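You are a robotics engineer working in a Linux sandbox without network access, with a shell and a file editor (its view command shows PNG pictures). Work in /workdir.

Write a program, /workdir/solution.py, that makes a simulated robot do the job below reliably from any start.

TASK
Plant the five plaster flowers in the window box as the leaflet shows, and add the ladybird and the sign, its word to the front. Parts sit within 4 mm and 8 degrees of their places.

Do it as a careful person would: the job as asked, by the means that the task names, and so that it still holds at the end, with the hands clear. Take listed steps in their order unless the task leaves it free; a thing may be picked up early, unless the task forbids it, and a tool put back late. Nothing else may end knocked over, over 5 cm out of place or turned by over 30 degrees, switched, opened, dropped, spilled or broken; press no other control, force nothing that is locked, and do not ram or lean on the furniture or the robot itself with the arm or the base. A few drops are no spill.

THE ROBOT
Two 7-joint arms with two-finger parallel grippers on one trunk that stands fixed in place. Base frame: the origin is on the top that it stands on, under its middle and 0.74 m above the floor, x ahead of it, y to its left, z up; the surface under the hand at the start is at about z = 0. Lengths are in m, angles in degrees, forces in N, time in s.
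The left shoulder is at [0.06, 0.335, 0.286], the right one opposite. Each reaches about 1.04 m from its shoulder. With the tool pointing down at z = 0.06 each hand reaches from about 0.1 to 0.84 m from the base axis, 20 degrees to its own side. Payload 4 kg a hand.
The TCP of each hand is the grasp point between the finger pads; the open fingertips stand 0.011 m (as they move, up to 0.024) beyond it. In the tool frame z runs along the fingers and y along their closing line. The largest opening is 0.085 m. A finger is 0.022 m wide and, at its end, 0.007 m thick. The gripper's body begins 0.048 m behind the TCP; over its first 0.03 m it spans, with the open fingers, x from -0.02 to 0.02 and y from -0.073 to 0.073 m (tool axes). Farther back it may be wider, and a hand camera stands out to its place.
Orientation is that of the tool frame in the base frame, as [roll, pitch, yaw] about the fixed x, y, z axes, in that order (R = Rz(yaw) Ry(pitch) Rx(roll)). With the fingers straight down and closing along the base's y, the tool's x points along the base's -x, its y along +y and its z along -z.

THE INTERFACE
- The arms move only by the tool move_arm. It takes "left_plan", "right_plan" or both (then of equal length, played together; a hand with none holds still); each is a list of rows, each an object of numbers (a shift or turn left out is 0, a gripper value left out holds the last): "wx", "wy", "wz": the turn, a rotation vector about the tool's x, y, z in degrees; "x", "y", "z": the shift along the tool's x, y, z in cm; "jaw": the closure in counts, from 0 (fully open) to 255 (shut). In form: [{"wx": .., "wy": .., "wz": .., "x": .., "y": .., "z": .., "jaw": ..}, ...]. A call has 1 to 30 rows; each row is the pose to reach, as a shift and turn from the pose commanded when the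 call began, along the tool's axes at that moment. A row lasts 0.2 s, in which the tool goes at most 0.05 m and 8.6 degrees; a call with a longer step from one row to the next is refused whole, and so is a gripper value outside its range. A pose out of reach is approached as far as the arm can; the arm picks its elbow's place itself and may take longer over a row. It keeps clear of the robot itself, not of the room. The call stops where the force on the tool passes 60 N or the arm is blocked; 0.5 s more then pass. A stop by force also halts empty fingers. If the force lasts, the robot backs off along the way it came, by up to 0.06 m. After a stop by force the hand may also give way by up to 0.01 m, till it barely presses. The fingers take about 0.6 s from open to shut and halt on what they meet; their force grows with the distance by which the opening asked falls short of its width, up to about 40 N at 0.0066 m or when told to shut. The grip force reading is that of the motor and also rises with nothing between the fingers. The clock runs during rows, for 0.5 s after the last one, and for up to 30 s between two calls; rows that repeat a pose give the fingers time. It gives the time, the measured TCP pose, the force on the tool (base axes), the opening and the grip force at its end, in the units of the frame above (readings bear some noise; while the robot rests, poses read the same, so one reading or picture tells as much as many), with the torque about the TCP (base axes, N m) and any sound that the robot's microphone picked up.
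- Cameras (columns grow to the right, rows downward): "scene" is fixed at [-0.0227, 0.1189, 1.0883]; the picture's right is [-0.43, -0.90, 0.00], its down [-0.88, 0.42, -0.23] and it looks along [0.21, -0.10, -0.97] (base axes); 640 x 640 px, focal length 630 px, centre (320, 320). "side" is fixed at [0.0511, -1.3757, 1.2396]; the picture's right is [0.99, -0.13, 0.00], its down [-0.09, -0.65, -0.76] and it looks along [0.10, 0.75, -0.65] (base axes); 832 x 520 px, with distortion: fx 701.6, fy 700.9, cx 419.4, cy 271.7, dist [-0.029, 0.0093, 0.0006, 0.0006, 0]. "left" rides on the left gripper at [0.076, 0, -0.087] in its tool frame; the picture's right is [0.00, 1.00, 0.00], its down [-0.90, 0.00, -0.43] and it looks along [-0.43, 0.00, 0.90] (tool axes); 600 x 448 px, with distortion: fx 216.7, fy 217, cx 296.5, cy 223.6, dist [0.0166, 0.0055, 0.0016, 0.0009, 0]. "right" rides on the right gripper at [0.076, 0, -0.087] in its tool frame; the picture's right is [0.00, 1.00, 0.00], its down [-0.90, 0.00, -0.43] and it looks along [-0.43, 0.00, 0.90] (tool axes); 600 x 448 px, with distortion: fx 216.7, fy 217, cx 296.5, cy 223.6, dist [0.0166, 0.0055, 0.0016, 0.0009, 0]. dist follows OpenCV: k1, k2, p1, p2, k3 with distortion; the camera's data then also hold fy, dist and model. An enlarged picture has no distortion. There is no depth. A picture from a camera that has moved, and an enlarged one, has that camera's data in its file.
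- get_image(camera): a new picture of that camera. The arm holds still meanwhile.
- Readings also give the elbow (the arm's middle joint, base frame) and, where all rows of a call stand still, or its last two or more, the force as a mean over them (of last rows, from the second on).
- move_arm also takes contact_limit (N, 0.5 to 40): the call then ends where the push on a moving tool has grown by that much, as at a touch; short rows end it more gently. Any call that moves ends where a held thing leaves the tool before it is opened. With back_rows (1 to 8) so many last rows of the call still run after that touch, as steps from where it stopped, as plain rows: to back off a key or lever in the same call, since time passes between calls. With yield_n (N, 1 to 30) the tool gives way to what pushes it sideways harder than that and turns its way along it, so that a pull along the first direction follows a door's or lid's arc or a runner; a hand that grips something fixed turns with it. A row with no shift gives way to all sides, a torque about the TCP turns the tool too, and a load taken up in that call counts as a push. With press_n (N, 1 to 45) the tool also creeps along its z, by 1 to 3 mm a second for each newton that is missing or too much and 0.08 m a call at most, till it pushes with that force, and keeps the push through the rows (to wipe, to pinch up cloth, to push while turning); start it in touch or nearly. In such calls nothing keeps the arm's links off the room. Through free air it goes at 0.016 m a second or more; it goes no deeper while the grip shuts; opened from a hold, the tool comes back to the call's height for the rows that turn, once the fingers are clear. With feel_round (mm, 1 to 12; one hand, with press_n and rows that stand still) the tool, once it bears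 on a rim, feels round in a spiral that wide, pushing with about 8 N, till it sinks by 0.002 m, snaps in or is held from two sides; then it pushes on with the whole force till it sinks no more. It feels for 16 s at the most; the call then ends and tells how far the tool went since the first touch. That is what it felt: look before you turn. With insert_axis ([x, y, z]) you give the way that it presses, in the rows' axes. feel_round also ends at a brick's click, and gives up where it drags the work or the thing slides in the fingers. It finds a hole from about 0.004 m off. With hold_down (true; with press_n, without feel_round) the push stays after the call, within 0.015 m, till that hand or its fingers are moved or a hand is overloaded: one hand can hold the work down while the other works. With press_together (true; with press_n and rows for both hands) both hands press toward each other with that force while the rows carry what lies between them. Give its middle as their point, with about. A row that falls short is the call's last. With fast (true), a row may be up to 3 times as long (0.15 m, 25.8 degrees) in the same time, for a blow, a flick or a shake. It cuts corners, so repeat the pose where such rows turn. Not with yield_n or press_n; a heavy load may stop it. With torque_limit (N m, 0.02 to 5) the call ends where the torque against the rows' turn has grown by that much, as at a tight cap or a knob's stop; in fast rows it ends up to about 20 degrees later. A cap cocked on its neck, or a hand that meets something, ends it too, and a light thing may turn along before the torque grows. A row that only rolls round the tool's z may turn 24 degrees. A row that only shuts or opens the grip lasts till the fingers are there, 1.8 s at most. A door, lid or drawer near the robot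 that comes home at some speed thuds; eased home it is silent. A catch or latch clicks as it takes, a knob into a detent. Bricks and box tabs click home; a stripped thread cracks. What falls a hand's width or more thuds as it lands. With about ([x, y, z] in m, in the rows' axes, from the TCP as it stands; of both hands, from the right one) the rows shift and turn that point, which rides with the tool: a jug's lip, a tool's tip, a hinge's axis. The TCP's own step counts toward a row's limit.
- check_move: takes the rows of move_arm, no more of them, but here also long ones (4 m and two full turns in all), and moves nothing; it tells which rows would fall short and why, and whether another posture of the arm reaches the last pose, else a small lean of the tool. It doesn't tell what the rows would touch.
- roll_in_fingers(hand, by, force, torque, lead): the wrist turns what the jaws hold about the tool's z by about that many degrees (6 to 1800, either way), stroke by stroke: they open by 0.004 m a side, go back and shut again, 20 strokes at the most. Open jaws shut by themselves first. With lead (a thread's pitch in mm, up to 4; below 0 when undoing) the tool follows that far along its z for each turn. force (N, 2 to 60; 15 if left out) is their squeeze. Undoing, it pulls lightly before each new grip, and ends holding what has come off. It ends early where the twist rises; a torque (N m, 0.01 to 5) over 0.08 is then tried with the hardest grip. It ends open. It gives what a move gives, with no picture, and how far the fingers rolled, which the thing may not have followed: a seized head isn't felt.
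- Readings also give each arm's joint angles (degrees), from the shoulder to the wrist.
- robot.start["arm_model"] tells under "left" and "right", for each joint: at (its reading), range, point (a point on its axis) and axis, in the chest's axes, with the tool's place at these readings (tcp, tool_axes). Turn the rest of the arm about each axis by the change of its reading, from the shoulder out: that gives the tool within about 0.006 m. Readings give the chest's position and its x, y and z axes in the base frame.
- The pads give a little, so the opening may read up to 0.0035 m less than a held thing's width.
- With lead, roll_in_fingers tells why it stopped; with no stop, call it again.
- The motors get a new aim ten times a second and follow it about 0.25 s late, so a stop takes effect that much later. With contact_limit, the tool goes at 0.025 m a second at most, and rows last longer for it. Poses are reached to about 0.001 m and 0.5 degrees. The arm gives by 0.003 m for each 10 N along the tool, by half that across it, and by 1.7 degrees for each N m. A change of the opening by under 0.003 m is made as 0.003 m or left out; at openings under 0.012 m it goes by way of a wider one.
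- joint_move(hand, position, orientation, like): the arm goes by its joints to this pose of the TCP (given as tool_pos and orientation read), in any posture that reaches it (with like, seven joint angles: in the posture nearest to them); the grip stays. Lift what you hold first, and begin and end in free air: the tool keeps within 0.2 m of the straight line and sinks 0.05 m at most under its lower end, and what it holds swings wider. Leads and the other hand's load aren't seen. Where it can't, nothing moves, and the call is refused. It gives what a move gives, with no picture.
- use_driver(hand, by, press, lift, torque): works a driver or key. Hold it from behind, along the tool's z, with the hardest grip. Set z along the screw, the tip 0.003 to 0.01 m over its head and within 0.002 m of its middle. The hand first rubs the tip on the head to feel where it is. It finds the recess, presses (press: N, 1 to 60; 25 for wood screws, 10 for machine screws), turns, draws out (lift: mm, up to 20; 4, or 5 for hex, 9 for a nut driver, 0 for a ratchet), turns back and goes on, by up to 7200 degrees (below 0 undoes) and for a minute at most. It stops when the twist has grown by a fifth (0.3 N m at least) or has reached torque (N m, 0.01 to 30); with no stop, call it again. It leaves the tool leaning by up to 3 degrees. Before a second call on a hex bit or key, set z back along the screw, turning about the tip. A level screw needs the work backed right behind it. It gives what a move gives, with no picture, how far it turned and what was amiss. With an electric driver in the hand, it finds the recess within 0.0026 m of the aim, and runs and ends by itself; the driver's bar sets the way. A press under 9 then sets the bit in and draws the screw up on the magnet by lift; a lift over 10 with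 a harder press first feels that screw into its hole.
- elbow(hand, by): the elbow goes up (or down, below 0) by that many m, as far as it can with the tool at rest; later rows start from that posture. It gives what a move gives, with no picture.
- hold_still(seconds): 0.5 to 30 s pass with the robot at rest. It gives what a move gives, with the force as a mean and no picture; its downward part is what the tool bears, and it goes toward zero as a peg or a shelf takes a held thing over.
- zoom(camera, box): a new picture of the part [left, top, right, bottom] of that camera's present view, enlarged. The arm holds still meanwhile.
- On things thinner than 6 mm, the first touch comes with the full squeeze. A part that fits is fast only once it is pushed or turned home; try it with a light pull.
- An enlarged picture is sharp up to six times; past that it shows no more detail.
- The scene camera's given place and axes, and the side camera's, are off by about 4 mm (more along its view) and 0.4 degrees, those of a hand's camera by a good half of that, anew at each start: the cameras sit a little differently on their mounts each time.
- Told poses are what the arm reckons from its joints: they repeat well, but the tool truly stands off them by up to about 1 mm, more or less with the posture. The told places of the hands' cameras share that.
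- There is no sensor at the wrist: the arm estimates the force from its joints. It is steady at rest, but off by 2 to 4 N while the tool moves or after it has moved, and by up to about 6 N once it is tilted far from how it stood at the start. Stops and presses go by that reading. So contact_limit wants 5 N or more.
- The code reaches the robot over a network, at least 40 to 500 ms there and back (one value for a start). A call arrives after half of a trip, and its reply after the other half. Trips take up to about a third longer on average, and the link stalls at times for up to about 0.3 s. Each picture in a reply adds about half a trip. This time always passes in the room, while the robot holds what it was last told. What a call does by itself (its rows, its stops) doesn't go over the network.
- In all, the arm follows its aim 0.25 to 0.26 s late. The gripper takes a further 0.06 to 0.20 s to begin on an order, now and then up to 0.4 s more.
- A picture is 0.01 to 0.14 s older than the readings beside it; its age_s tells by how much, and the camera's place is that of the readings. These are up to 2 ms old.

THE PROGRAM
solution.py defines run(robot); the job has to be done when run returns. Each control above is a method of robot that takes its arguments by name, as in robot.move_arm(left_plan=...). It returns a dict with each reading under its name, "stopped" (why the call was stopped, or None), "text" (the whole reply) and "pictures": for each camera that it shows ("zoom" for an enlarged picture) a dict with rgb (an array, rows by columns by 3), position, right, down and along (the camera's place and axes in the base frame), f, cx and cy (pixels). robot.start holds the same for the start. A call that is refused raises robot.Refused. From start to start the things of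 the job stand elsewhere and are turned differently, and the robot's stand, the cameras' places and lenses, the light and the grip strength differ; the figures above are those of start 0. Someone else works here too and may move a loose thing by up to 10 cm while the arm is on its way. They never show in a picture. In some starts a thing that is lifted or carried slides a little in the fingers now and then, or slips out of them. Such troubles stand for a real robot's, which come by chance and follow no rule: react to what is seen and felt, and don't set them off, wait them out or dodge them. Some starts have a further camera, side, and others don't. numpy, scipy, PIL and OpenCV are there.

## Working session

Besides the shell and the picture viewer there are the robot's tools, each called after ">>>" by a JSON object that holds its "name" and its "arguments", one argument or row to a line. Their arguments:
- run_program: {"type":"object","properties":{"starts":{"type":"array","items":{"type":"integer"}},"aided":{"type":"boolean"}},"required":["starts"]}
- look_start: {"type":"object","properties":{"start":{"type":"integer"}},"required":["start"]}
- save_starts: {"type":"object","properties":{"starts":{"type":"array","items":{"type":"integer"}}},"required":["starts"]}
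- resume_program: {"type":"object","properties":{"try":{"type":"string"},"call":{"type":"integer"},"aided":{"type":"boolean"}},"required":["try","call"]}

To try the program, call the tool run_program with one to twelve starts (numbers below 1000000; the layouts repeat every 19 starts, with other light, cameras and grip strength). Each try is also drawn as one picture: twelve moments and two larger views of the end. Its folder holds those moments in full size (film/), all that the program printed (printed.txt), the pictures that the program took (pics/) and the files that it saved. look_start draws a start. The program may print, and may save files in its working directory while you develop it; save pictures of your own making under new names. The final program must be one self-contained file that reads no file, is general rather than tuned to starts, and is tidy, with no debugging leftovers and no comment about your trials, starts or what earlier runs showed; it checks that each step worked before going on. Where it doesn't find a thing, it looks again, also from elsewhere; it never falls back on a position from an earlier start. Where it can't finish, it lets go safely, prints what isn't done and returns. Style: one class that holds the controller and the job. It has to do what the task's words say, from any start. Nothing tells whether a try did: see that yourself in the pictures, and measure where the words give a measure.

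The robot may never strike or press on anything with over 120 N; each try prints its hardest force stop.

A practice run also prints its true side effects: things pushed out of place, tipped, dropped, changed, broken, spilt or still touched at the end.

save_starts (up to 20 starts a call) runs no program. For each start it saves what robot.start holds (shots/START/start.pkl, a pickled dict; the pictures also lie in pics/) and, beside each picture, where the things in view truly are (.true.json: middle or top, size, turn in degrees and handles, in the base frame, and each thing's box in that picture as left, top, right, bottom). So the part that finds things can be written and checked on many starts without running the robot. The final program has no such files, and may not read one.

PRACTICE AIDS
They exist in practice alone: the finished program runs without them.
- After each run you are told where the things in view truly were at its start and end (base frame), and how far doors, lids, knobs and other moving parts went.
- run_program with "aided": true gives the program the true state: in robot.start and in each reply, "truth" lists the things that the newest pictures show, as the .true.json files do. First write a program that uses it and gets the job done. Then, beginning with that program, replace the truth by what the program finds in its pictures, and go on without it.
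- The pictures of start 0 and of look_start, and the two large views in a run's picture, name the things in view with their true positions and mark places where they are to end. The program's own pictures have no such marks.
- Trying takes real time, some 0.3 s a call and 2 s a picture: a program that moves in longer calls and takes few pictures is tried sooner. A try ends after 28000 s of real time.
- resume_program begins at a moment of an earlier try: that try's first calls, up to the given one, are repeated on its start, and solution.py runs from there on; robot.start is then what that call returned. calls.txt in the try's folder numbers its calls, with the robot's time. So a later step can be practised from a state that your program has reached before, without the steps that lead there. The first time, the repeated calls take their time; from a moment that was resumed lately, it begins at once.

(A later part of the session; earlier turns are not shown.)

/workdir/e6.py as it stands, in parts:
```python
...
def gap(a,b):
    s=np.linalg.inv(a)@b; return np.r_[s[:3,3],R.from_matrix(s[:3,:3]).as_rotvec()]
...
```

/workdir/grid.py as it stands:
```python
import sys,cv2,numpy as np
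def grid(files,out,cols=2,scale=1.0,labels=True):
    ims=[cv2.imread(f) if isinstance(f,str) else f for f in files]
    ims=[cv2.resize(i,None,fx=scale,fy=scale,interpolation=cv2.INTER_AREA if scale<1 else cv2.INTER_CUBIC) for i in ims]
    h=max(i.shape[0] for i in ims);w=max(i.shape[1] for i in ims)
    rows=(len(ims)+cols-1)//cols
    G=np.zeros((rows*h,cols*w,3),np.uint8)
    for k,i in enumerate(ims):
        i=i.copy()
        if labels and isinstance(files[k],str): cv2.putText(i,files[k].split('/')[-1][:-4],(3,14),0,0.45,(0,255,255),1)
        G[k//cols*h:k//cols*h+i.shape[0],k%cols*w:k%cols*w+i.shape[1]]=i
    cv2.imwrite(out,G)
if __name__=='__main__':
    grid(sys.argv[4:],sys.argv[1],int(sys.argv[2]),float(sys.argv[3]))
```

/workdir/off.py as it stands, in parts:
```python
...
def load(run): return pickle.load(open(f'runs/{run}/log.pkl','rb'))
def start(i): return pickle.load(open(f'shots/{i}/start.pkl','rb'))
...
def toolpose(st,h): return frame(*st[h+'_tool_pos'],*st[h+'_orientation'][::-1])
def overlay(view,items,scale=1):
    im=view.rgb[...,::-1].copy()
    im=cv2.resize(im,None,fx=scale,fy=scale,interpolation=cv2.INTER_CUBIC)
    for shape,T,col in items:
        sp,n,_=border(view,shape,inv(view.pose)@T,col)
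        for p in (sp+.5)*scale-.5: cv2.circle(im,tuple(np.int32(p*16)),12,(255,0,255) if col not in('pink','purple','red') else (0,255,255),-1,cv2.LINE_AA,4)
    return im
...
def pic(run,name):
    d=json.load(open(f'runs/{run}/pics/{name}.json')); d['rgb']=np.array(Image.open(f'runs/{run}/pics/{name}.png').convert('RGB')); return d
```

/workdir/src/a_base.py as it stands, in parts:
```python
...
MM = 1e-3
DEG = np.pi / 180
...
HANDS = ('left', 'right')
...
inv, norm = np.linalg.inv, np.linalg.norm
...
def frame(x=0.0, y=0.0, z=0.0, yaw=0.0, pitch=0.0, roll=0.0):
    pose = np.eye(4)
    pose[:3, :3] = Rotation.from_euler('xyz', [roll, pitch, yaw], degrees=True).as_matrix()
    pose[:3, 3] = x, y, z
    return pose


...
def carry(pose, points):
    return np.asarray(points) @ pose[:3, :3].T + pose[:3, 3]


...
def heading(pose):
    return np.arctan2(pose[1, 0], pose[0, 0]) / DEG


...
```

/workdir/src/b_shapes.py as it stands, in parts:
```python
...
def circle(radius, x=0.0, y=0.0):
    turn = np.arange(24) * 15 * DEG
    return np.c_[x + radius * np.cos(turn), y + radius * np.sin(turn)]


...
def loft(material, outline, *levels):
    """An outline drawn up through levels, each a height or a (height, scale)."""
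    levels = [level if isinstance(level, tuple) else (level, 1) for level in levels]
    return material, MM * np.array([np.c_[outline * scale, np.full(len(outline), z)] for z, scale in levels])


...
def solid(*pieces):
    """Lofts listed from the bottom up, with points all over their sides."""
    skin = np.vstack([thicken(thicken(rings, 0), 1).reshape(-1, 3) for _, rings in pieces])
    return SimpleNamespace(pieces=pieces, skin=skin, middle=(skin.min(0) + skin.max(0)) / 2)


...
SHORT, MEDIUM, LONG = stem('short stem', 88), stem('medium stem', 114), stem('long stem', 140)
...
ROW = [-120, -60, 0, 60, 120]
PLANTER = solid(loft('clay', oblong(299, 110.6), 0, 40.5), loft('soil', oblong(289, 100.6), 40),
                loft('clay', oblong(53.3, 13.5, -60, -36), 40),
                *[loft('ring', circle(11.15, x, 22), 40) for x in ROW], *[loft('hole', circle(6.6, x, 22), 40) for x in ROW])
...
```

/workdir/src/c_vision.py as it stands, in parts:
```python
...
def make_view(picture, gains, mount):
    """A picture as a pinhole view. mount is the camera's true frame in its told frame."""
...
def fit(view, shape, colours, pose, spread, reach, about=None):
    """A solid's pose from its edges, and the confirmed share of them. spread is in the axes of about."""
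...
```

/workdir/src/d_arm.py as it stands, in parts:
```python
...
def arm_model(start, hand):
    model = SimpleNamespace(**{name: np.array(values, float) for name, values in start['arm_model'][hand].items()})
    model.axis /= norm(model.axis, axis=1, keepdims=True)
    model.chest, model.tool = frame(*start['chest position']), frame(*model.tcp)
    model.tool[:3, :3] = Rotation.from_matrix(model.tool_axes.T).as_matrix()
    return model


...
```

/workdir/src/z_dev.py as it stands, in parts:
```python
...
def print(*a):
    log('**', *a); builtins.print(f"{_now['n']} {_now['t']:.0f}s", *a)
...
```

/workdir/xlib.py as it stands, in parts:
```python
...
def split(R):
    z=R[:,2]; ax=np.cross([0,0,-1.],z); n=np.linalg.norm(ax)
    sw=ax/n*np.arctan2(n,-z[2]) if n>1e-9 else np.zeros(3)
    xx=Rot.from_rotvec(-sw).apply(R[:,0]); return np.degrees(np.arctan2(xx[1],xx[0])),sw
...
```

```bash
cd /workdir && ls runs/018_start6 runs/018_start6/pics | head -60; cat runs/018_start6/log.txt | cut -c1-200; cat e7.py; grep -n "^  8[0-9] \|^  9[0-9] " runs/017_start6/log.txt | cut -c1-260
```

```text
runs/018_start6:
calls.txt
film
film.png
log.txt
pics
printed.txt
solution.py

runs/018_start6/pics:
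116_zoom.json
116_zoom.png
119_zoom.json
119_zoom.png
121_zoom.json
121_zoom.png
127_zoom.json
127_zoom.png
145_zoom.json
145_zoom.png
entry    foot [386.8  34.   43.5] err [0.4 0.2 0.1] [-0.1 -0.1  0. ] F [-0.5, 0.2, 1.2] T [0.05, 0.13, 0.04] 0.0099 32.4 
at 0,0   foot [386.4  34.1  43.4] err [0.2 0.2 0. ] [0. 0. 0.] F [-0.5, 0.2, 1.3] T [0.03, 0.13, 0.04] 0.0099 32.7 
  down   foot [387.9  33.1  39.9] err [ 1.1 -0.4  7.5] [-0.2 -0.3  0. ] F [-1.0, 0.3, 14.4] T [0.25, 0.25, 0.05] 0.0099 32.4 
at 1,0   foot [387.6  34.5  43.4] err [0.4 0.6 0. ] [ 0. -0.  0.] F [0.6, -0.8, 0.9] T [0.29, 0.32, 0.0] 0.0099 33.1 
  down   foot [387.7  34.8  33. ] err [0.4 0.7 0.6] [ 0.1 -0.1  0. ] F [0.2, -0.3, 1.1] T [0.23, 0.3, 0.05] 0.0099 32.6 
at 2,0   foot [388.2  33.8  43.9] err [ 0.  -0.1  0.5] [ 0. -0.  0.] F [0.0, 0.0, 1.2] T [0.17, 0.14, 0.02] 0.0099 33.1 
  down   foot [390.1  33.4  39.6] err [ 1.2 -0.3  7.2] [-0.1 -0.3  0. ] F [-0.3, 0.2, 14.3] T [0.3, 0.25, 0.16] 0.0099 32.3 
at 3,0   foot [389.4  34.6  43.7] err [0.2 0.7 0.3] [0. 0. 0.] F [1.6, 0.1, 0.6] T [0.11, 0.37, 0.12] 0.0099 32.6 
  down   foot [389.1  34.3  32.9] err [-0.1  0.4  0.5] [0. 0. 0.] F [1.7, -0.7, 1.6] T [0.25, 0.42, 0.14] 0.0099 33.2 
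at 4,0   foot [390.6  34.2  43.7] err [0.4 0.3 0.3] [0. 0. 0.] F [1.7, 0.0, 1.9] T [0.11, 0.37, 0.02] 0.0099 32.7 
  down   foot [392.2  32.9  39.6] err [ 1.4 -0.6  7.2] [-0.2 -0.3  0. ] F [0.6, 1.2, 14.4] T [0.09, 0.31, 0.09] 0.0099 33.0 
at -1,0  foot [386.2  34.2  43.7] err [0.8 0.4 0.3] [-0.1 -0.1  0. ] F [1.7, 0.4, 1.3] T [0.08, 0.35, 0.16] 0.0099 32.4 
  down   foot [387.7  32.9  39.4] err [ 1.6 -0.7  7. ] [-0.1 -0.4  0. ] F [1.4, 1.0, 14.3] T [0.08, 0.33, 0.22] 0.0099 32.8 
at -2,0  foot [384.1  34.4  43.2] err [-0.1  0.5 -0.2] [0. 0. 0.] F [1.1, -1.3, 0.7] T [0.3, 0.27, 0.14] 0.0099 33.3 
  down   foot [386.7  32.6  39.2] err [ 1.7 -0.8  6.8] [-0.2 -0.3  0. ] F [0.8, -1.0, 13.7] T [0.36, 0.36, 0.07] 0.0099 32.6 
at 1,-2  foot [386.6  32.   43.5] err [-0.7 -0.1  0.1] [ 0.1 -0.1  0. ] F [0.6, -0.6, 0.8] T [0.1, 0.21, 0.01] 0.0099 33.1 
  down   foot [389.1  30.7  39.1] err [ 1.3 -0.8  6.7] [-0.2 -0.3  0. ] F [1.3, -0.2, 13.4] T [0.09, 0.27, 0.04] 0.0099 33.2 
at 1,-1  foot [387.   33.5  43. ] err [-0.2  0.6 -0.4] [ 0. -0.  0.] F [0.7, -0.8, 0.3] T [0.12, 0.17, 0.07] 0.0099 32.1 
  down   foot [389.7  31.3  39.1] err [ 1.7 -1.1  6.7] [-0.2 -0.3  0. ] F [0.8, -0.3, 13.5] T [0.07, 0.34, 0.12] 0.0099 33.2 
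at 1,1   foot [387.5  35.   43.3] err [ 0.1  0.2 -0.1] [-0.1 -0.1  0. ] F [0.2, 0.1, 0.9] T [0.02, 0.11, 0.1] 0.0099 31.8 
  down   foot [389.5  33.9  39. ] err [ 1.7 -0.6  6.6] [-0.2 -0.3  0. ] F [0.3, 1.2, 12.3] T [-0.07, 0.19, 0.16] 0.0099 32.7 
at 1,2   foot [387.7  35.8  43.2] err [ 0.3  0.  -0.2] [-0.1 -0.1  0. ] F [-0.9, 0.7, 1.5] T [-0.12, -0.04, 0.06] 0.0099 32.6 
  down   foot [389.2  34.9  38.9] err [ 1.6 -0.7  6.5] [-0.1 -0.2  0. ] F [0.1, 1.1, 12.9] T [-0.05, 0.11, 0.08] 0.0099 32.8 
at 1,3   foot [386.9  37.4  43.2] err [-0.3  0.5 -0.2] [ 0. -0.  0.] F [0.4, 0.9, 1.3] T [-0.12, 0.13, -0.02] 0.0099 32.6 
  down   foot [389.5  35.9  38.6] err [ 1.8 -0.9  6.2] [-0.  -0.2  0. ] F [0.1, 0.3, 12.1] T [0.11, 0.15, 0.09] 0.0099 32.8 
def run(robot):
    f=open('log.txt','w')
    def tell(r):
        ts=r['truth']['things'] if isinstance(r['truth'],dict) else r['truth']
        print(len(ts),file=f)
        for t in ts:
            if 'sign' in t['name'] or 'lady' in t['name']: print(t,file=f)
    if robot.start['time']>100:
        tell(robot.get_image(camera='left'))
        robot.move_arm(left_plan=[{'z':-4},{'z':-8}])
        for yaw in (100,190,280):
            robot.joint_move(hand='left',position=[.271,.311,.19],orientation=[180,0,yaw])
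            tell(robot.get_image(camera='left')); robot.zoom(camera='left',box=[200,60,400,210])
    else:
        tell(robot.get_image(camera='right'))
        robot.move_arm(right_plan=[{'z':-4},{'z':-5}])
        for yaw in (-90,-180,90):
            robot.joint_move(hand='right',position=[.3465,-.204,.09],orientation=[180,0,yaw])
            tell(robot.get_image(camera='right')); robot.zoom(camera='right',box=[240,140,360,230])
80:  80  182.3     jm l [406.4 374.1 321.9] [179.9, -0.1, 55.8] q [ -4   6   4  98   0  76 -48] F [-0.4, 0.4, 0.4] w 77.7 0.1
81:  81  184.2     mv l [405.9 373.5 239.6] [-180.0, -0.1, 55.7] q [ -4  10   4 109  -1  61 -48] F [-0.3, -0.2, 1.9] w 77.7 0.1
82:  82  184.2 measure long stem True [405.8 373.3 8.0 y-79.0 lean0.2] (-0.2 -0.5 0.0 | -0.2 -0.1 0.1) [0.86, 0.87]
83:  83  185.7     jaw l [406.  373.5 239.8] [179.9, -0.1, 56.1] q [ -4  10   4 109  -1  61 -48] F [-0.4, -0.4, 1.7] w 24.1 0.0
84:  84  190.7     feel l [406.1 373.6 144.2] [180.0, -0.1, 56.1] q [ -7  19   1 118   0  43 -48] F [1.0, -0.6, 2.1] w 24.1 0.0
85:  85  192.0     jaw l [406.4 373.6 144.5] [-179.7, 0.1, 56.1] q [ -6  19   1 118   0  43 -48] F [1.3, -0.1, 2.3] w 9.9 32.9
86:  86  193.4     mv l [406.  373.6 179.6] [-179.6, 0.2, 56.1] q [ -6  15   1 115   0  50 -48] F [0.2, -0.3, 1.4] w 9.9 32.9
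87:  87  194.9     mv l [406.2 373.7 239.9] [-179.6, 0.2, 56.1] q [ -6  10   1 108   0  62 -48] F [0.5, 0.5, 1.4] w 9.9 33.3
88:  87  194.9 plan 0.05 ('left', '[387.2 34.5 152.5 y-30.7 lean0.1]', 'w 10 tight 0.00')
89:  88  196.4     mv l [406.4 373.8 322. ] [-179.7, 0.2, 56.1] q [ -6   6   2  97   0  77 -48] F [1.1, -0.4, 0.8] w 9.9 32.7
90:  89  199.4     jm l [387.1  34.1 320.9] [180.0, -0.1, -30.8] q [ 42  18   0  82   0  80 -11] F [1.7, 0.4, 1.0] w 9.9 32.9
91:  90  201.2     mv l [386.9  34.3 240.9] [180.0, -0.1, -30.7] q [ 42  21  -1  93   0  66 -12] F [-1.1, 0.1, 2.4] w 9.9 33.0
92:  91  201.2 loose long stem (-2.4 -1.6 4.5 | -0.2 1.1 0.3) 0.96
93:  91  201.2 load (1.2 1.4 -0.1 | 0.1 -0.1 0.0) tool axes (-1.0 1.2 -0.1 | -0.1 -0.1 0.0) [0.89]
94:  91  201.2 place [386.3 34.5 16.1 y-91.7 lean0.0] planter [364.3 35.1 0.0 y-91.7 lean0.0] rel (0.1 -0.8 0.1 | -0.0 -0.0 -1.0) [0.84]
95:  92  204.9     feel l [384.9  34.3 181.5] [-180.0, -0.2, -31.7] q [ 41  25  -1  99   1  56 -11] F [0.7, 1.1, 0.7] w 9.9 32.7
96:  93  205.9     mv l [384.9  34.2 181.7] [-180.0, -0.2, -31.7] q [ 41  25  -1  99   1  56 -11] F [0.5, 1.1, 0.5] w 9.9 32.4
97:  94  207.0     mv l [383.6  33.3 181.7] [-180.0, -0.2, -31.7] q [ 42  25  -1  99   1  56 -11] F [0.4, 0.7, 1.0] w 9.9 33.0
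98:  95  208.8     feel l [384.   33.3 176.4] [-179.9, -0.2, -31.8] q [ 42  26  -1  99   1  55 -11] F [0.5, -0.4, 2.2] w 9.9 33.0 stopped in row 6 (left hand): TOUCH
99:  96  226.1     ROUND l [383.3  33.9 175.2] [179.9, -0.4, -31.2] q [ 41  25  -2 100   1  54 -12] F [0.3, -0.6, 10.8] w 9.9 32.8 the left tool went since the first touch: [-0.0005, 0.0006, -0.0012]
100:  97  227.5     feel l [384.1  33.9 175. ] [179.8, 0.0, -31.6] q [ 41  26  -2 100   1  55 -11] F [0.6, -1.7, 0.6] w 9.9 32.7 stopped in row 4 (left hand): TOUCH
101:  97  227.5 LOWER False off (-0.6 -0.7 22.3 | -0.1 -0.0 0.1) early 0.0
102:  98  228.5     mv l [382.7  34.6 182.2] [179.7, -0.1, -31.6] q [ 41  25  -2  99   1  56 -11] F [0.8, -0.8, 1.1] w 9.9 32.3
103:  99  229.9     mv l [383.4  35.4 241.7] [179.7, -0.1, -31.6] q [ 40  21  -2  93   1  66 -11] F [1.8, -0.7, 0.7] w 9.9 32.9
104:  99  229.9 ** long stem: it did not go in
105:  99  229.9 plan 0.02 ('left', '[384.9 33.9 152.6 y-31.7 lean0.1]', 'w 10 tight 0.00')
```

```bash
cd /workdir && cat runs/018_start6/solution.py | tail -30; cat runs/018_start6/calls.txt | tail -62 | cut -c1-150 | head -30; python -c "
from off import *
ims=[cv2.imread(f'runs/018_start6/pics/{n}_zoom.png') for n in (116,119,121,127)]
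print([i.shape for i in ims])
h=max(i.shape[0] for i in ims)
ims=[cv2.resize(i,(int(i.shape[1]*500/i.shape[0]),500)) for i in ims]
w=max(i.shape[1] for i in ims)
ims=[np.pad(i,((0,0),(0,w-i.shape[1]),(0,0))) for i in ims]
cv2.imwrite('v/a.png',np.vstack([np.hstack(ims[:2]),np.hstack(ims[2:])]))
"
```

```text
H='left'
def pose(r):
    p=np.eye(4); p[:3,:3]=R.from_euler('xyz',r[H+'_orientation'],degrees=True).as_matrix(); p[:3,3]=r[H+'_tool_pos']; return p
def gap(a,b):
    s=np.linalg.inv(a)@b; return np.r_[s[:3,3],R.from_matrix(s[:3,:3]).as_rotvec()]
def T(x=0,y=0,z=0):
    p=np.eye(4); p[:3,3]=np.array([x,y,z])*1e-3; return p
def run(robot):
    f=open('log.txt','w',buffering=1)
    r=robot.move_arm(left_plan=[{'x':0}])
    S=dict(C=pose(r),r=r)
    def show(tag):
        r=S['r']; m=pose(r); C=S['C']
        print(f'{tag:8s}', 'foot',(m[:3,3]+m[:3,2]*.1366)*1e3,'err',(m[:3,3]-C[:3,3])*1e3,np.degrees(R.from_matrix(m[:3,:3]@C[:3,:3].T).as_rotvec()),'F',r[H+'_wrist_force'],'T',r[H+'_ft_torque'],r[H+'_width'],r[H+'_grasp_force'],r['stopped'] or '',*[l for l in r['text'].split('\n') if not l.startswith(('left','right','chest','time'))],file=f)
    def go(tag,goal,n=1,hold=1,**k):
        g=gap(S['C'],goal); rows=[dict(zip(('x','y','z','wx','wy','wz'),map(float,np.r_[g[:3]*100,np.degrees(g[3:])]*min(i+1,n)/n))) for i in range(n+hold)]
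        S['r']=robot.move_arm(left_plan=rows,**k); S['C']=goal; show(tag)
    def jaw(c):
        S['r']=robot.move_arm(left_plan=[{'jaw':c}]); show('jaw')
    def to(tag,x,y,z,n=1,**k):
        go(tag,T(*(np.array([x,y,z])-pose(S['r'])[:3,3]*1e3))@S['C'],n,**k)
    robot.zoom(camera=H,box=[250,130,346,202])
    to('entry',386,34,180,3)
    robot.zoom(camera=H,box=[250,140,346,212])
    base=S['C']
    for dx,dy in [(0,0),(1,0),(2,0),(3,0),(4,0),(-1,0),(-2,0),(1,-2),(1,-1),(1,1),(1,2),(1,3)]:
        go(f'at {dx},{dy}',T(dx,dy,0)@base)
        go('  down',T(dx,dy,-11)@base,5)
        if (dx,dy) in [(1,0),(-2,0)]: robot.zoom(camera=H,box=[250,140,346,212])
        g=gap(S['C'],T(dx,dy,0)@base); robot.move_arm(left_plan=[dict(zip('xyz',map(float,g[:3]*100)))]); S['C']=T(dx,dy,0)@base
72 171.9 s move_arm
73 173.2 s move_arm
74 173.3 s get_image
75 175.1 s move_arm
76 176.4 s move_arm
77 177.6 s move_arm
78 177.7 s zoom
79 179.7 s move_arm
80 182.3 s joint_move
81 184.2 s move_arm
82 184.3 s zoom
83 185.7 s move_arm
84 190.7 s move_arm
85 192.0 s move_arm
86 193.4 s move_arm
87 194.9 s move_arm
88 196.4 s move_arm
89 199.4 s joint_move
90 201.2 s move_arm
91 201.4 s zoom
92 202.3 s move_arm
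93 202.4 s zoom
94 204.0 s move_arm
95 204.1 s zoom
96 205.2 s move_arm
97 207.1 s move_arm
98 207.9 s move_arm
99 208.9 s move_arm
100 210.8 s move_arm
101 210.9 s zoom
[(447, 600, 3), (447, 600, 3), (447, 600, 3), (447, 600, 3)]
```

View /workdir/v/a.png

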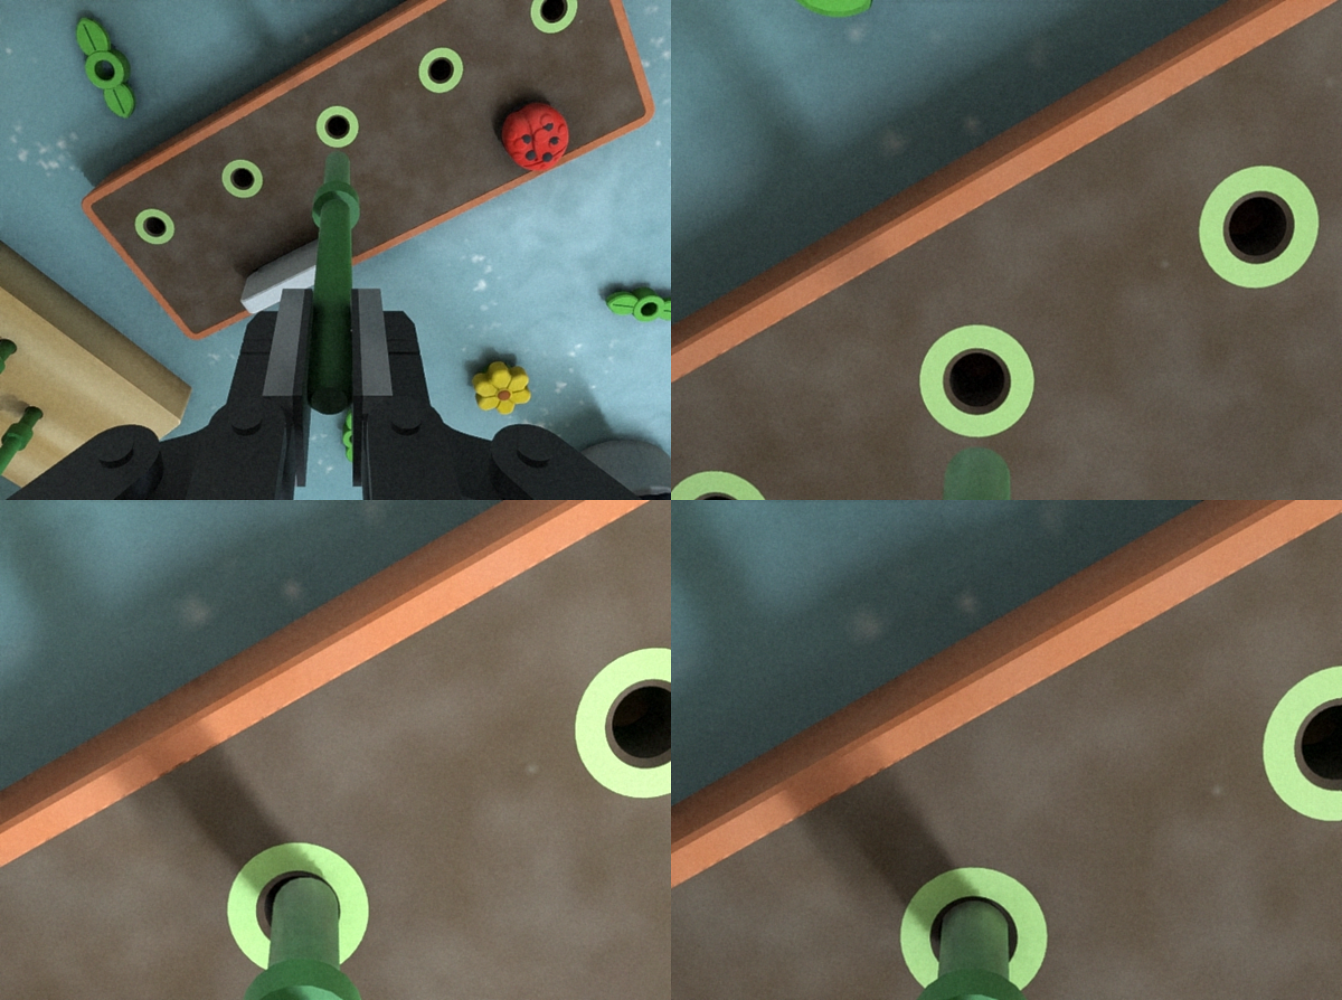

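```bash
cd /workdir && cat > m12.py <<'E'
from off import *
hv=pickle.load(open('runs/017_start6/hover91.pkl','rb'))
mount=inv(hv['told'])@hv['pose']; lens=inv(hv['tool'])@hv['told']
print(gap(np.eye(4),mount)[:3]*1e3,gap(np.eye(4),mount)[3:]/DEG); print(lens)
RING=solid(loft('ring',circle(11.15),40),loft('hole',circle(6.6),40))
FOOT=solid(loft('green',circle(5),(0,.8),1,27,42.3),loft('green',circle(8),42.3,52.3),loft('green',circle(5),52.3,70))
P=frame(.3643,.0351,0,-91.7)
out=[]
for run,n in [('017_start6','114_zoom')]+[('018_start6',f'{k}_zoom') for k in (116,119,121,127)]:
    v=make_view(pic(run,n),hv['gains'],mount); tool=v.told@inv(lens)
    H=P@frame(0,.022,0)
    if n[:3] in('114','116'):
        p,s=fit(v,PLANTER,['soil','ring'],P,[.003,.003,.0007,.002,.002,.02],4*MM,H); print('planter',carry(p,[0,.022,.04])*1e3,s)
        for x in ROW:
            r,s=fit(v,RING,['ring'],P@frame(x*MM,.022,0),[.003,.003,0,0,0,0],2*MM); print('  ring',x,(r[:3,3]-carry(P,[x*MM,.022,0]))*1e3,s)
    r,s=fit(v,RING,['ring'],H,[.003,.003,0,0,0,0],2*MM)
    pose=tool@inv(hv['grip'])
    f,s2=fit(v,LONG.shape,['green'],pose,[.003,.003,0,0,0,0],2*MM,tool)
    f2,s3=fit(v,FOOT,['green'],pose,[.003,.003,0,0,0,0],2*MM,tool)
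    print(n,'tool',tool[:3,3]*1e3,'ring',r[:2,3]*1e3,round(s,2),'foot nominal',pose[:3,3]*1e3,'whole',carry(inv(tool),f[:3,3])*1e3,round(s2,2),'foot only',carry(inv(tool),f2[:3,3])*1e3,round(s3,2), 'ring in tool',carry(inv(tool),carry(r,[0,0,.04]))*1e3)
    out.append(overlay(v,[(RING,r,'ring'),(LONG.shape,f,'green')]))
cv2.imwrite('v/a.png',np.vstack([np.hstack(out[1:3]),np.hstack(out[3:5])]))
E
python m12.py
```

```text
[ 2.765 -2.168  2.206] [0.108 0.08  0.002]
[[-0.001 -0.903 -0.43   0.076]
 [ 1.    -0.001 -0.001 -0.001]
 [ 0.    -0.43   0.903 -0.088]
 [ 0.     0.     0.     1.   ]]
planter [386.344  34.459  39.956] 0.825
  ring -120 [-0.015  0.186  0.   ] 0.9206349206349206
  ring -60 [0.053 0.116 0.   ] 0.89
  ring 0 [0.058 0.068 0.   ] 0.9481132075471698
  ring 60 [0.092 0.061 0.   ] 1.0
  ring 120 [ 0.25  -0.054  0.   ] 1.0
114_zoom tool [386.247  32.11  241.171] ring [386.348  34.515] 0.95 foot nominal [386.144  32.274 104.67 ] whole [  1.204  -1.344 136.501] 0.95 foot only [  1.007  -1.273 136.501] 0.81 ring in tool [ -1.299  -1.989 201.172]
planter [385.986  34.448  39.88 ] 0.81
  ring -120 [-0.265 -0.035  0.   ] 0.8835978835978836
  ring -60 [-0.195 -0.014  0.   ] 0.92
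  ring 0 [-0.197 -0.007  0.   ] 0.9906103286384976
  ring 60 [-0.177  0.022  0.   ] 1.0
  ring 120 [-0.044 -0.04   0.   ] 1.0
116_zoom tool [385.945  32.098 240.968] ring [386.093  34.44 ] 0.99 foot nominal [385.834  32.236 104.466] whole [  0.904  -1.368 136.501] 0.96 foot only [  0.78   -1.29  136.501] 0.83 ring in tool [ -1.237  -1.998 200.968]
119_zoom tool [386.054  31.991 241.058] ring [386.176  34.406] 1.0 foot nominal [385.957  32.118 104.557] whole [  1.432  -1.244 136.501] 0.81 foot only [  1.437  -1.253 136.501] 0.79 ring in tool [ -1.322  -2.051 201.058]
121_zoom tool [385.268  32.069 179.938] ring [386.381  34.467] 0.69 foot nominal [385.202  32.178  43.437] whole [ -0.937   0.226 136.501] 0.22 foot only [ -0.931   0.218 136.501] 0.23 ring in tool [ -0.439  -2.569 139.939]
127_zoom tool [386.325  32.509 169.487] ring [386.364  34.606] 0.8 foot nominal [386.208  32.706  32.986] whole [  1.146   0.193 136.501] 0.14 foot only [ -0.36   -1.519 136.501] 0.18 ring in tool [ -1.112  -1.719 129.488]
```

View /workdir/v/a.png

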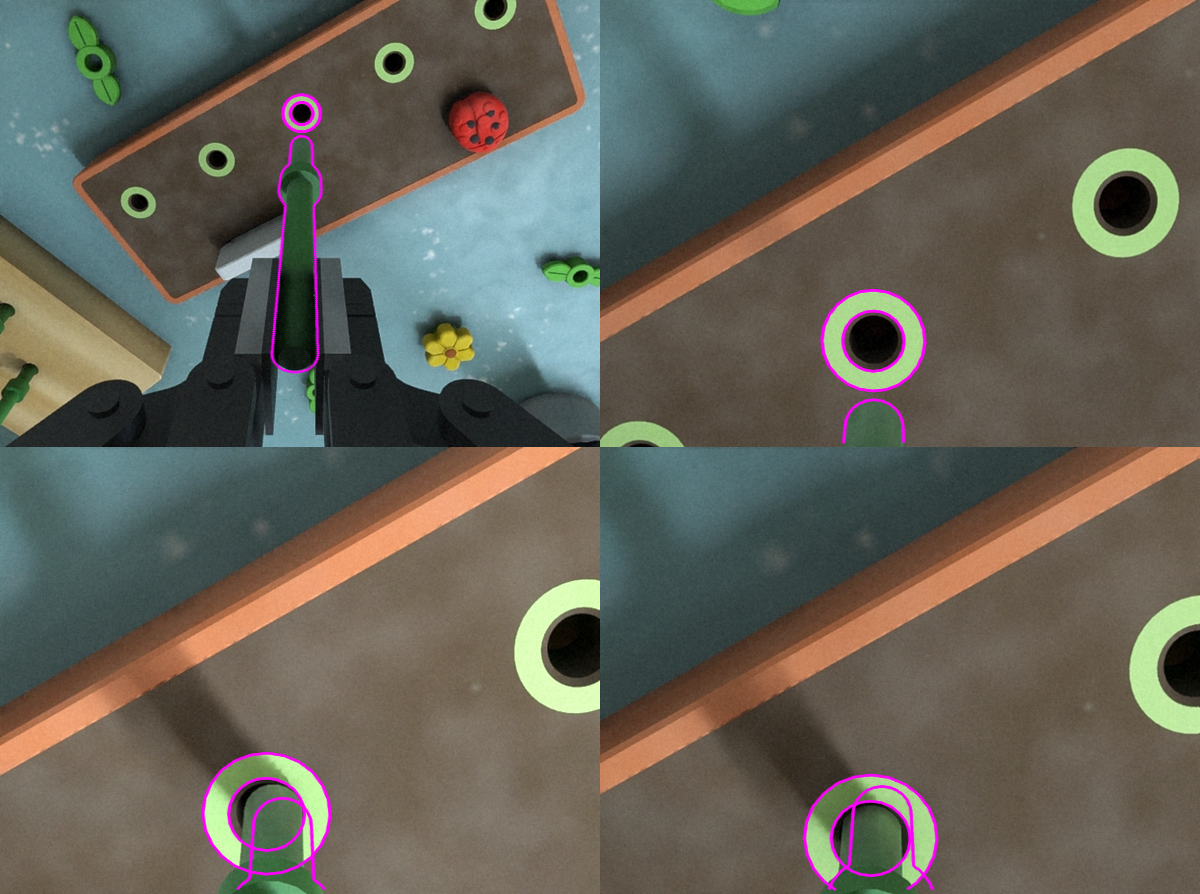

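```bash
cd /workdir && cat > m13.py <<'E'
from off import *
import re,glob,sys
for run,s in [('017_start6',6),('017_start14',14)]:
    st=start(s)
    for h in HANDS:
        v=make_view(st['pictures'][h],np.ones(3),np.eye(4)); L=inv(toolpose(st,h))@v.told
        print(run,h,'start',L[:3,3]*1e3,Rotation.from_matrix(L[:3,:3]).as_euler('xyz',degrees=True), st[h+'_orientation'])
    last={}
    for l in open(f'runs/{run}/log.txt'):
        m=re.match(r'\s*(\d+)\s+\S+\s+(jm|mv|jaw|feel|ROUND) (l|r) \[([^\]]*)\] \[([^\]]*)\]',l)
        if m: last=dict(n=int(m[1]),h=m[3],T=frame(*np.array(m[4].split(),float)*MM,*np.array(m[5].split(','),float)[::-1]))
        m=re.match(r'\s*(\d+)\s+\S+\s+loose',l)
        if m:
            hv=pickle.load(open(f'runs/{run}/hover{m[1]}.pkl','rb')); L=inv(last['T'])@hv['told']
            print(m[1],last['n'],last['h'],f"yaw {heading(last['T']):7.1f}",L[:3,3]*1e3,Rotation.from_matrix(L[:3,:3]).as_euler('xyz',degrees=True),'base diff',(hv['tool'][:3,3]-last['T'][:3,3])*1e3, hv['kind'])
E
python m13.py; cat runs/018_start6/pics/119_zoom.json
```

```text
017_start6 left start [ 75.759  -1.336 -87.868] [-25.448  -0.004  90.077] [-180.0, -0.1, -179.8]
017_start6 right start [ 76.249   0.051 -86.433] [-25.417   0.008  90.012] [179.9, 0.1, 180.0]
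46 45 r yaw    -5.2 [ 75.674  -0.06  -85.915] [-25.566  -0.022  90.015] base diff [-0.836  0.236 -0.106] ladybird
67 66 l yaw    -0.6 [ 75.502   1.65  -88.004] [-25.503  -0.023  90.109] base diff [-0.306 -2.911  0.297] sign
91 90 l yaw   -30.7 [ 76.399   0.9   -88.067] [-25.502  -0.041  90.048] base diff [-0.653 -2.19   0.271] long stem
101 100 l yaw   -31.6 [ 76.482   1.053 -87.862] [-25.558  -0.012  90.034] base diff [-0.802 -2.363  0.154] long stem
111 110 l yaw   -31.7 [ 76.862   1.117 -87.831] [-25.579  -0.023  90.037] base diff [-0.534 -2.581  0.161] long stem
123 122 l yaw   -31.6 [ 76.332   0.933 -87.612] [-25.574   0.053  90.021] base diff [-0.948 -2.271 -0.096] long stem
127 126 l yaw   -31.8 [ 76.421   0.88  -87.678] [-25.576   0.023  90.02 ] base diff [-0.845 -2.219  0.122] long stem
160 159 l yaw    -1.5 [ 75.914   1.317 -87.968] [-25.526  -0.033  90.007] base diff [-0.034 -2.701  0.203] medium stem
169 168 l yaw    -2.8 [ 75.77    1.237 -87.793] [-25.547   0.02   90.073] base diff [-0.268 -2.605  0.071] medium stem
178 177 l yaw    -2.8 [ 75.575   1.347 -87.791] [-25.547   0.02   90.073] base diff [-0.468 -2.705  0.071] medium stem
188 187 l yaw    -2.8 [ 75.67    1.242 -87.892] [-25.547   0.02   90.073] base diff [-0.368 -2.605  0.171] medium stem
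199 198 l yaw    -1.3 [ 75.528   1.269 -87.818] [-25.476  -0.041  89.999] base diff [-0.333 -2.646 -0.02 ] medium stem
355 354 l yaw  -106.5 [ 77.011  -0.346 -87.931] [-25.51    0.044  90.076] base diff [-1.349 -0.806  0.149] medium stem
376 375 l yaw   -77.0 [ 76.516   0.131 -87.966] [-25.506   0.004  90.002] base diff [-1.386 -1.007  0.18 ] short stem
398 397 l yaw   -61.5 [ 76.709   0.747 -87.633] [-25.508   0.04   90.038] base diff [-1.525 -1.805 -0.151] short stem
420 419 l yaw   -57.3 [ 76.727   0.677 -87.604] [-25.576   0.015  90.029] base diff [-1.354 -1.788 -0.101] leaf pair
442 441 l yaw   -40.9 [ 76.319   1.188 -88.009] [-25.482  -0.022  90.064] base diff [-1.262 -2.235  0.172] leaf pair
462 461 l yaw   -72.9 [ 76.848   0.501 -87.668] [-25.532  -0.005  90.013] base diff [-1.552 -1.483 -0.085] leaf pair
484 483 l yaw    28.4 [ 74.914   0.902 -87.945] [-25.511  -0.071  90.019] base diff [ 0.226 -2.395  0.138] yellow daisy
505 504 r yaw    88.2 [ 75.489  -0.498 -86.043] [-25.43    0.006  90.014] base diff [-0.58  -0.759 -0.376] pink daisy
526 525 r yaw    88.1 [ 75.397  -0.486 -86.105] [-25.423  -0.036  90.022] base diff [-0.646 -0.838 -0.321] blue star
017_start14 left start [ 76.8   0.5 -87.6] [-25.427   0.034  89.896] [180.0, 0.0, -180.0]
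017_start14 right start [ 75.448   0.383 -86.396] [-25.384  -0.018  89.901] [179.9, 0.3, -179.9]
46 45 r yaw    -0.9 [ 75.832  -0.451 -86.371] [-25.572   0.038  89.925] base diff [0.166 0.779 0.189] ladybird
67 66 l yaw  -176.3 [ 76.773   0.643 -87.845] [-25.421  -0.03   89.96 ] base diff [ 0.08  -0.034  0.225] sign
87 86 l yaw   168.4 [ 76.512   0.188 -87.835] [-25.438  -0.008  89.917] base diff [ 0.217 -0.455  0.252] long stem
106 105 l yaw  -116.7 [ 75.581   0.716 -87.5  ] [-25.505   0.103  89.878] base diff [0.291 1.35  0.003] medium stem
125 124 l yaw   -57.0 [ 74.854   0.539 -87.731] [-25.577   0.023  89.874] base diff [-1.228  1.794  0.335] medium stem
144 143 l yaw    48.2 [ 75.038  -0.947 -87.573] [-25.487  -0.031  89.955] base diff [-2.392 -0.238  0.54 ] short stem
164 163 l yaw   -56.8 [ 74.78    0.568 -88.099] [-25.508   0.09   89.922] base diff [-1.272  1.729  0.607] short stem
185 184 l yaw   -51.5 [ 74.781   0.419 -87.532] [-25.571   0.118  89.904] base diff [-1.423  1.728  0.128] leaf pair
205 204 l yaw   -66.9 [ 74.91    0.443 -87.759] [-25.497   0.064  89.93 ] base diff [-0.732  1.855  0.269] leaf pair
225 224 l yaw   -67.6 [ 75.035   0.68  -87.432] [-25.539   0.108  89.937] base diff [-0.935  1.639  0.489] leaf pair
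263 262 r yaw   -66.0 [ 75.359   0.002 -86.302] [-25.534   0.032  89.956] base diff [0.218 0.441 0.101] leaf pair
304 303 r yaw   -86.5 [ 75.127  -0.136 -86.096] [-25.498   0.123  89.915] base diff [ 0.295  0.513 -0.149] yellow daisy
326 325 r yaw    91.1 [ 76.153  -0.119 -86.626] [-25.435  -0.083  89.948] base diff [-0.675  0.67   0.133] pink daisy
346 345 r yaw   123.8 [ 76.078   0.237 -86.3  ] [-25.39   -0.082  89.935] base diff [-0.583  0.355 -0.088] purple bud
365 364 r yaw    93.3 [ 75.754   0.067 -86.244] [-25.443  -0.166  89.898] base diff [-0.548  0.195 -0.012] blue star
385 384 l yaw    78.3 [ 75.621  -0.987 -87.832] [-25.497  -0.023  89.883] base diff [-1.783 -0.942  0.328] red rose
{"position": [0.4518, -0.0055, 0.329], "right": [-0.5113, -0.8594, -0.0005], "down": [-0.7765, 0.4618, 0.4288], "along": [-0.3683, 0.2197, -0.9034], "f": 1347.8, "cx": 290.9, "cy": 580.7, "age_s": 0.041}
```

```bash
cd /workdir && nproc; awk '$1>=268 && $1<=300' runs/017_start14/log.txt | cut -c1-330 | sed 's/  */ /g'; cat runs/017_start14/printed.txt | tail -20; python - <<'E'
from off import *
st=start(14)
m=arm_model(st,'right'); print(m.range.T); print(m.point); print(m.axis); print(m.at)
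E
```

```text
2
 268 521.7 stands True [0.49]
 269 522.9 jaw r [308.5 274.8 95.5] [179.7, 0.5, -64.1] q [ 67 58 -1 51 0 70 -132] F [-0.7, -1.1, -0.6] w 35.1 0.0
 270 524.5 mv r [308.6 274.6 135.4] [179.8, 0.5, -64.1] q [ 67 56 0 48 0 76 -132] F [0.4, -0.5, 1.3] w 35.1 0.0
 271 525.9 mv r [308.8 273.9 195.8] [179.8, 0.5, -64.1] q [ 67 54 0 42 0 84 -131] F [0.6, -1.9, -0.1] w 35.1 0.1
 272 525.9 measure leaf pair True [308.9 275.6 67.8 y-51.4 lean0.5] (-0.7 0.8 -0.0 | -0.0 -0.0 0.1) [0.94, 0.95, 0.95, 0.3]
 272 525.9 done leaf pair (-1.7 1.7 -0.5 | -0.0 0.5 0.1)
 272 525.9 ===== leaf pair x 120 cpu 37
 272 525.9 plan 3.44 ('left', '[40.6 464.2 29.1 y150.0 lean30.0]', 'w 21 tight 0.00')
 273 527.3 mv r [308.7 273.5 207.8] [179.8, 0.5, -64.1] q [ 67 54 0 40 0 86 -131] F [1.1, -1.5, 0.6] w 35.1 0.1
 274 537.0 jm r [ 255.8 -530.1 360. ] [179.8, -0.1, -0.2] q [-45 -5 0 101 0 83 46] F [1.9, -0.4, 1.9] w 35.1 0.1
 275 541.6 jm l [ 14.9 479.2 231.4] [179.9, 30.1, 149.9] q [-125 7 4 124 -11 78 -16] F [0.6, -0.1, 1.2] w 35.1 0.1
 276 543.8 mv l [ 14.4 479.1 91.3] [179.9, 30.1, 149.9] q [-126 28 3 135 -16 47 -6] F [-1.1, -1.2, -0.2] w 35.1 0.2
 277 543.8 measure leaf pair True [49.3 460.1 -0.0 y164.7 lean0.0] (2.0 -1.4 0.0 | 0.0 0.0 -0.3) [1.0, 1.0, 1.0, 0.34]
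 278 544.9 jaw l [ 14.5 479.1 91.4] [179.9, 30.0, 149.9] q [-126 27 3 135 -16 47 -6] F [-1.1, -1.1, 0.0] w 35.1 0.1
 279 548.6 feel l [ 39.4 465.9 28.4] [179.9, 30.1, 149.9] q [-127 40 -1 141 -23 29 -1] F [0.1, -0.1, 0.0] w 35.1 0.0
 280 549.8 jaw l [ 39.1 465.7 29.3] [179.9, 30.1, 149.9] q [-127 39 -1 141 -23 29 -1] F [-0.2, 0.3, 0.2] w 20.8 23.9
 281 550.8 mv l [ 39. 465.8 39.2] [179.9, 30.0, 149.9] q [-126 37 0 141 -22 32 -2] F [0.1, 0.1, -1.7] w 20.8 23.6
 282 551.9 mv l [ 13.5 480.8 91.4] [179.9, 30.1, 149.9] q [-126 28 3 135 -16 48 -7] F [-1.2, -1.6, -1.4] w 20.8 23.9
 282 551.9 plan 0.20 ('left', '[325.6 22.4 97.5 y-69.0 lean30.5]', 'w 21 tight 0.00')
 283 554.2 mv l [ 13.6 480.9 231.3] [179.9, 30.1, 149.9] q [-123 7 7 124 -11 78 -15] F [-1.5, 0.1, -0.8] w 20.8 23.7
 283 554.2 REFUSED joint_move it found no way there; nothing moved
 283 554.2 ** leaf pair: it found no way there; nothing moved
 283 554.2 plan 0.20 ('left', '[325.6 22.4 97.5 y-69.0 lean30.5]', 'w 21 tight 0.00')
 283 554.2 REFUSED joint_move it found no way there; nothing moved
 283 554.2 ** leaf pair: it found no way there; nothing moved
 283 554.2 plan 0.20 ('left', '[325.6 22.4 97.5 y-69.0 lean30.5]', 'w 21 tight 0.00')
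 283 554.2 REFUSED joint_move it found no way there; nothing moved
 283 554.2 ** leaf pair: it found no way there; nothing moved
 283 554.2 plan 0.20 ('left', '[325.6 22.4 97.5 y-69.0 lean30.5]', 'w 21 tight 0.00')
 283 554.2 REFUSED joint_move it found no way there; nothing moved
 283 554.2 ** leaf pair: it found no way there; nothing moved
 283 554.2 plan 0.20 ('left', '[325.6 22.4 97.5 y-69.0 lean30.5]', 'w 21 tight 0.00')
 283 554.2 REFUSED joint_move it found no way there; nothing moved
 283 554.2 ** leaf pair: it found no way there; nothing moved
 283 554.2 plan 0.17 ('left', '[363.0 -84.8 29.3 y75.0 lean30.1]', 'w 21 tight 0.00')
 284 564.2 jm l [370.9 -55.9 231.4] [-179.9, 30.2, 75.1] q [ 33 23 -1 101 -37 52 -87] F [-1.5, 0.7, 0.3] w 20.8 23.8
 285 566.6 mv l [370.4 -56. 91.1] [-179.9, 30.2, 75.1] q [ 28 37 -8 110 -49 32 -67] F [-1.5, 0.7, 0.1] w 20.8 24.0
 286 569.8 feel l [363.1 -84.6 39.5] [-179.9, 30.2, 75.1] q [ 29 45 -13 109 -54 24 -63] F [-1.5, 0.3, 0.6] w 20.8 23.8
 287 572.1 feel l [363. -85. 29.2] [179.9, 30.3, 74.8] q [ 28 47 -14 109 -55 22 -61] F [-1.4, -0.9, 0.4] w 20.8 23.6 stopped in row 9 (left hand): TOUCH
 287 572.1 LOWER True off (0.3 -0.0 -0.1 | 0.0 -0.2 -0.1) early 0.0
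 288 573.0 jaw l [363. -84.9 29.1] [179.9, 30.3, 74.8] q [ 28 47 -14 109 -55 22 -61] F [-1.5, -0.8, 0.2] w 35.1 0.0
 289 574.0 mv l [363.3 -84.8 39.4] [179.9, 30.3, 74.9] q [ 29 45 -13 109 -54 24 -62] F [-2.2, -1.6, -1.4] w 35.1 0.0
 290 575.4 mv l [370.4 -54.9 91.7] [179.8, 30.3, 74.8] q [ 28 37 -8 110 -49 32 -67] F [-1.7, -0.9, -1.5] w 35.1 0.1
 290 575.4 ===== yellow daisy x -120 cpu 40
 290 575.4 plan 0.57 ('right', '[67.9 136.6 29.8 y12.6 lean0.0]', 'w 38 tight 0.00')
 291 577.2 mv l [370.8 -55.5 211.1] [-179.9, 30.1, 75.0] q [ 33 24 -1 103 -38 49 -84] F [-1.7, 0.0, 0.3] w 35.1 0.0
 292 584.5 jm l [256. 529.6 359.7] [-179.9, 0.0, 0.0] q [-41 -5 4 101 0 83 45] F [0.0, -0.7, 0.4] w 35.1 0.0
 293 592.9 jm r [ 67.9 137.2 214.6] [179.8, -0.1, 12.8] q [ 88 26 -2 90 1 64 -77] F [0.8, 0.2, 1.6] w 35.1 0.1
 294 594.9 mv r [ 67.4 136.4 99.5] [179.8, 0.0, 12.8] q [ 88 35 -2 99 1 46 -77] F [1.3, 0.9, 1.2] w 35.1 0.0
 295 594.9 measure yellow daisy True [65.5 137.6 0.0 y12.7 lean0.0] (-2.1 1.5 0.0 | 0.0 0.0 0.1) [1.0, 1.0, 1.0, 1.0]
 296 596.4 jaw r [ 67.4 136.4 99.7] [179.9, 0.0, 12.8] q [ 88 35 -2 99 1 46 -77] F [1.3, 0.9, 1.1] w 52.1 0.0
 297 600.1 feel r [ 65.2 137.1 29.7] [179.8, 0.0, 12.8] q [ 88 43 -1 102 1 36 -78] F [0.8, 0.4, 0.0] w 52.1 0.0
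 298 602.2 jaw r [ 65.3 137.6 29.7] [179.9, 0.0, 12.8] q [ 88 43 -1 102 1 36 -78] F [0.2, -0.7, -0.2] w 38.3 24.0
 299 603.2 mv r [ 65.4 137.7 39.8] [179.9, 0.0, 12.8] q [ 88 42 -1 101 1 37 -78] F [0.3, -0.5, -0.7] w 38.3 23.5
 300 604.4 mv r [ 65.7 137.6 100.5] [179.9, 0.0, 12.8] q [ 88 35 -1 99 1 46 -77] F [2.5, -0.8, -0.9] w 38.3 23.8
 300 604.4 plan 0.08 ('right', '[309.0 274.4 122.2 y-86.5 lean0.5]', 'w 38 tight 0.00')
283 554s leaf pair: it found no way there; nothing moved
283 554s leaf pair: it found no way there; nothing moved
283 554s leaf pair: it found no way there; nothing moved
283 554s leaf pair: it found no way there; nothing moved
283 554s leaf pair: it found no way there; nothing moved
393 796s Not in place: leaf pair
[[-175. -126. -175.    2. -175. -117. -175.]
 [ 175.  126.  175.  145.  175.  117.  175.]]
[[ 0.06  -0.33  -0.128]
 [ 0.064 -0.333  0.   ]
 [ 0.132 -0.26   0.185]
 [ 0.19  -0.179  0.371]
 [ 0.307 -0.016  0.315]
 [ 0.369  0.065  0.287]
 [ 0.37   0.065  0.119]]
[[ 0.     0.     1.   ]
 [-0.775  0.632  0.   ]
 [-0.299 -0.367 -0.881]
 [-0.79   0.612  0.013]
 [-0.588 -0.764  0.267]
 [-0.793  0.609 -0.003]
 [-0.005 -0.001  1.   ]]
[ 50.84  28.21  -1.58  77.3    0.95  74.28 127.62]
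```

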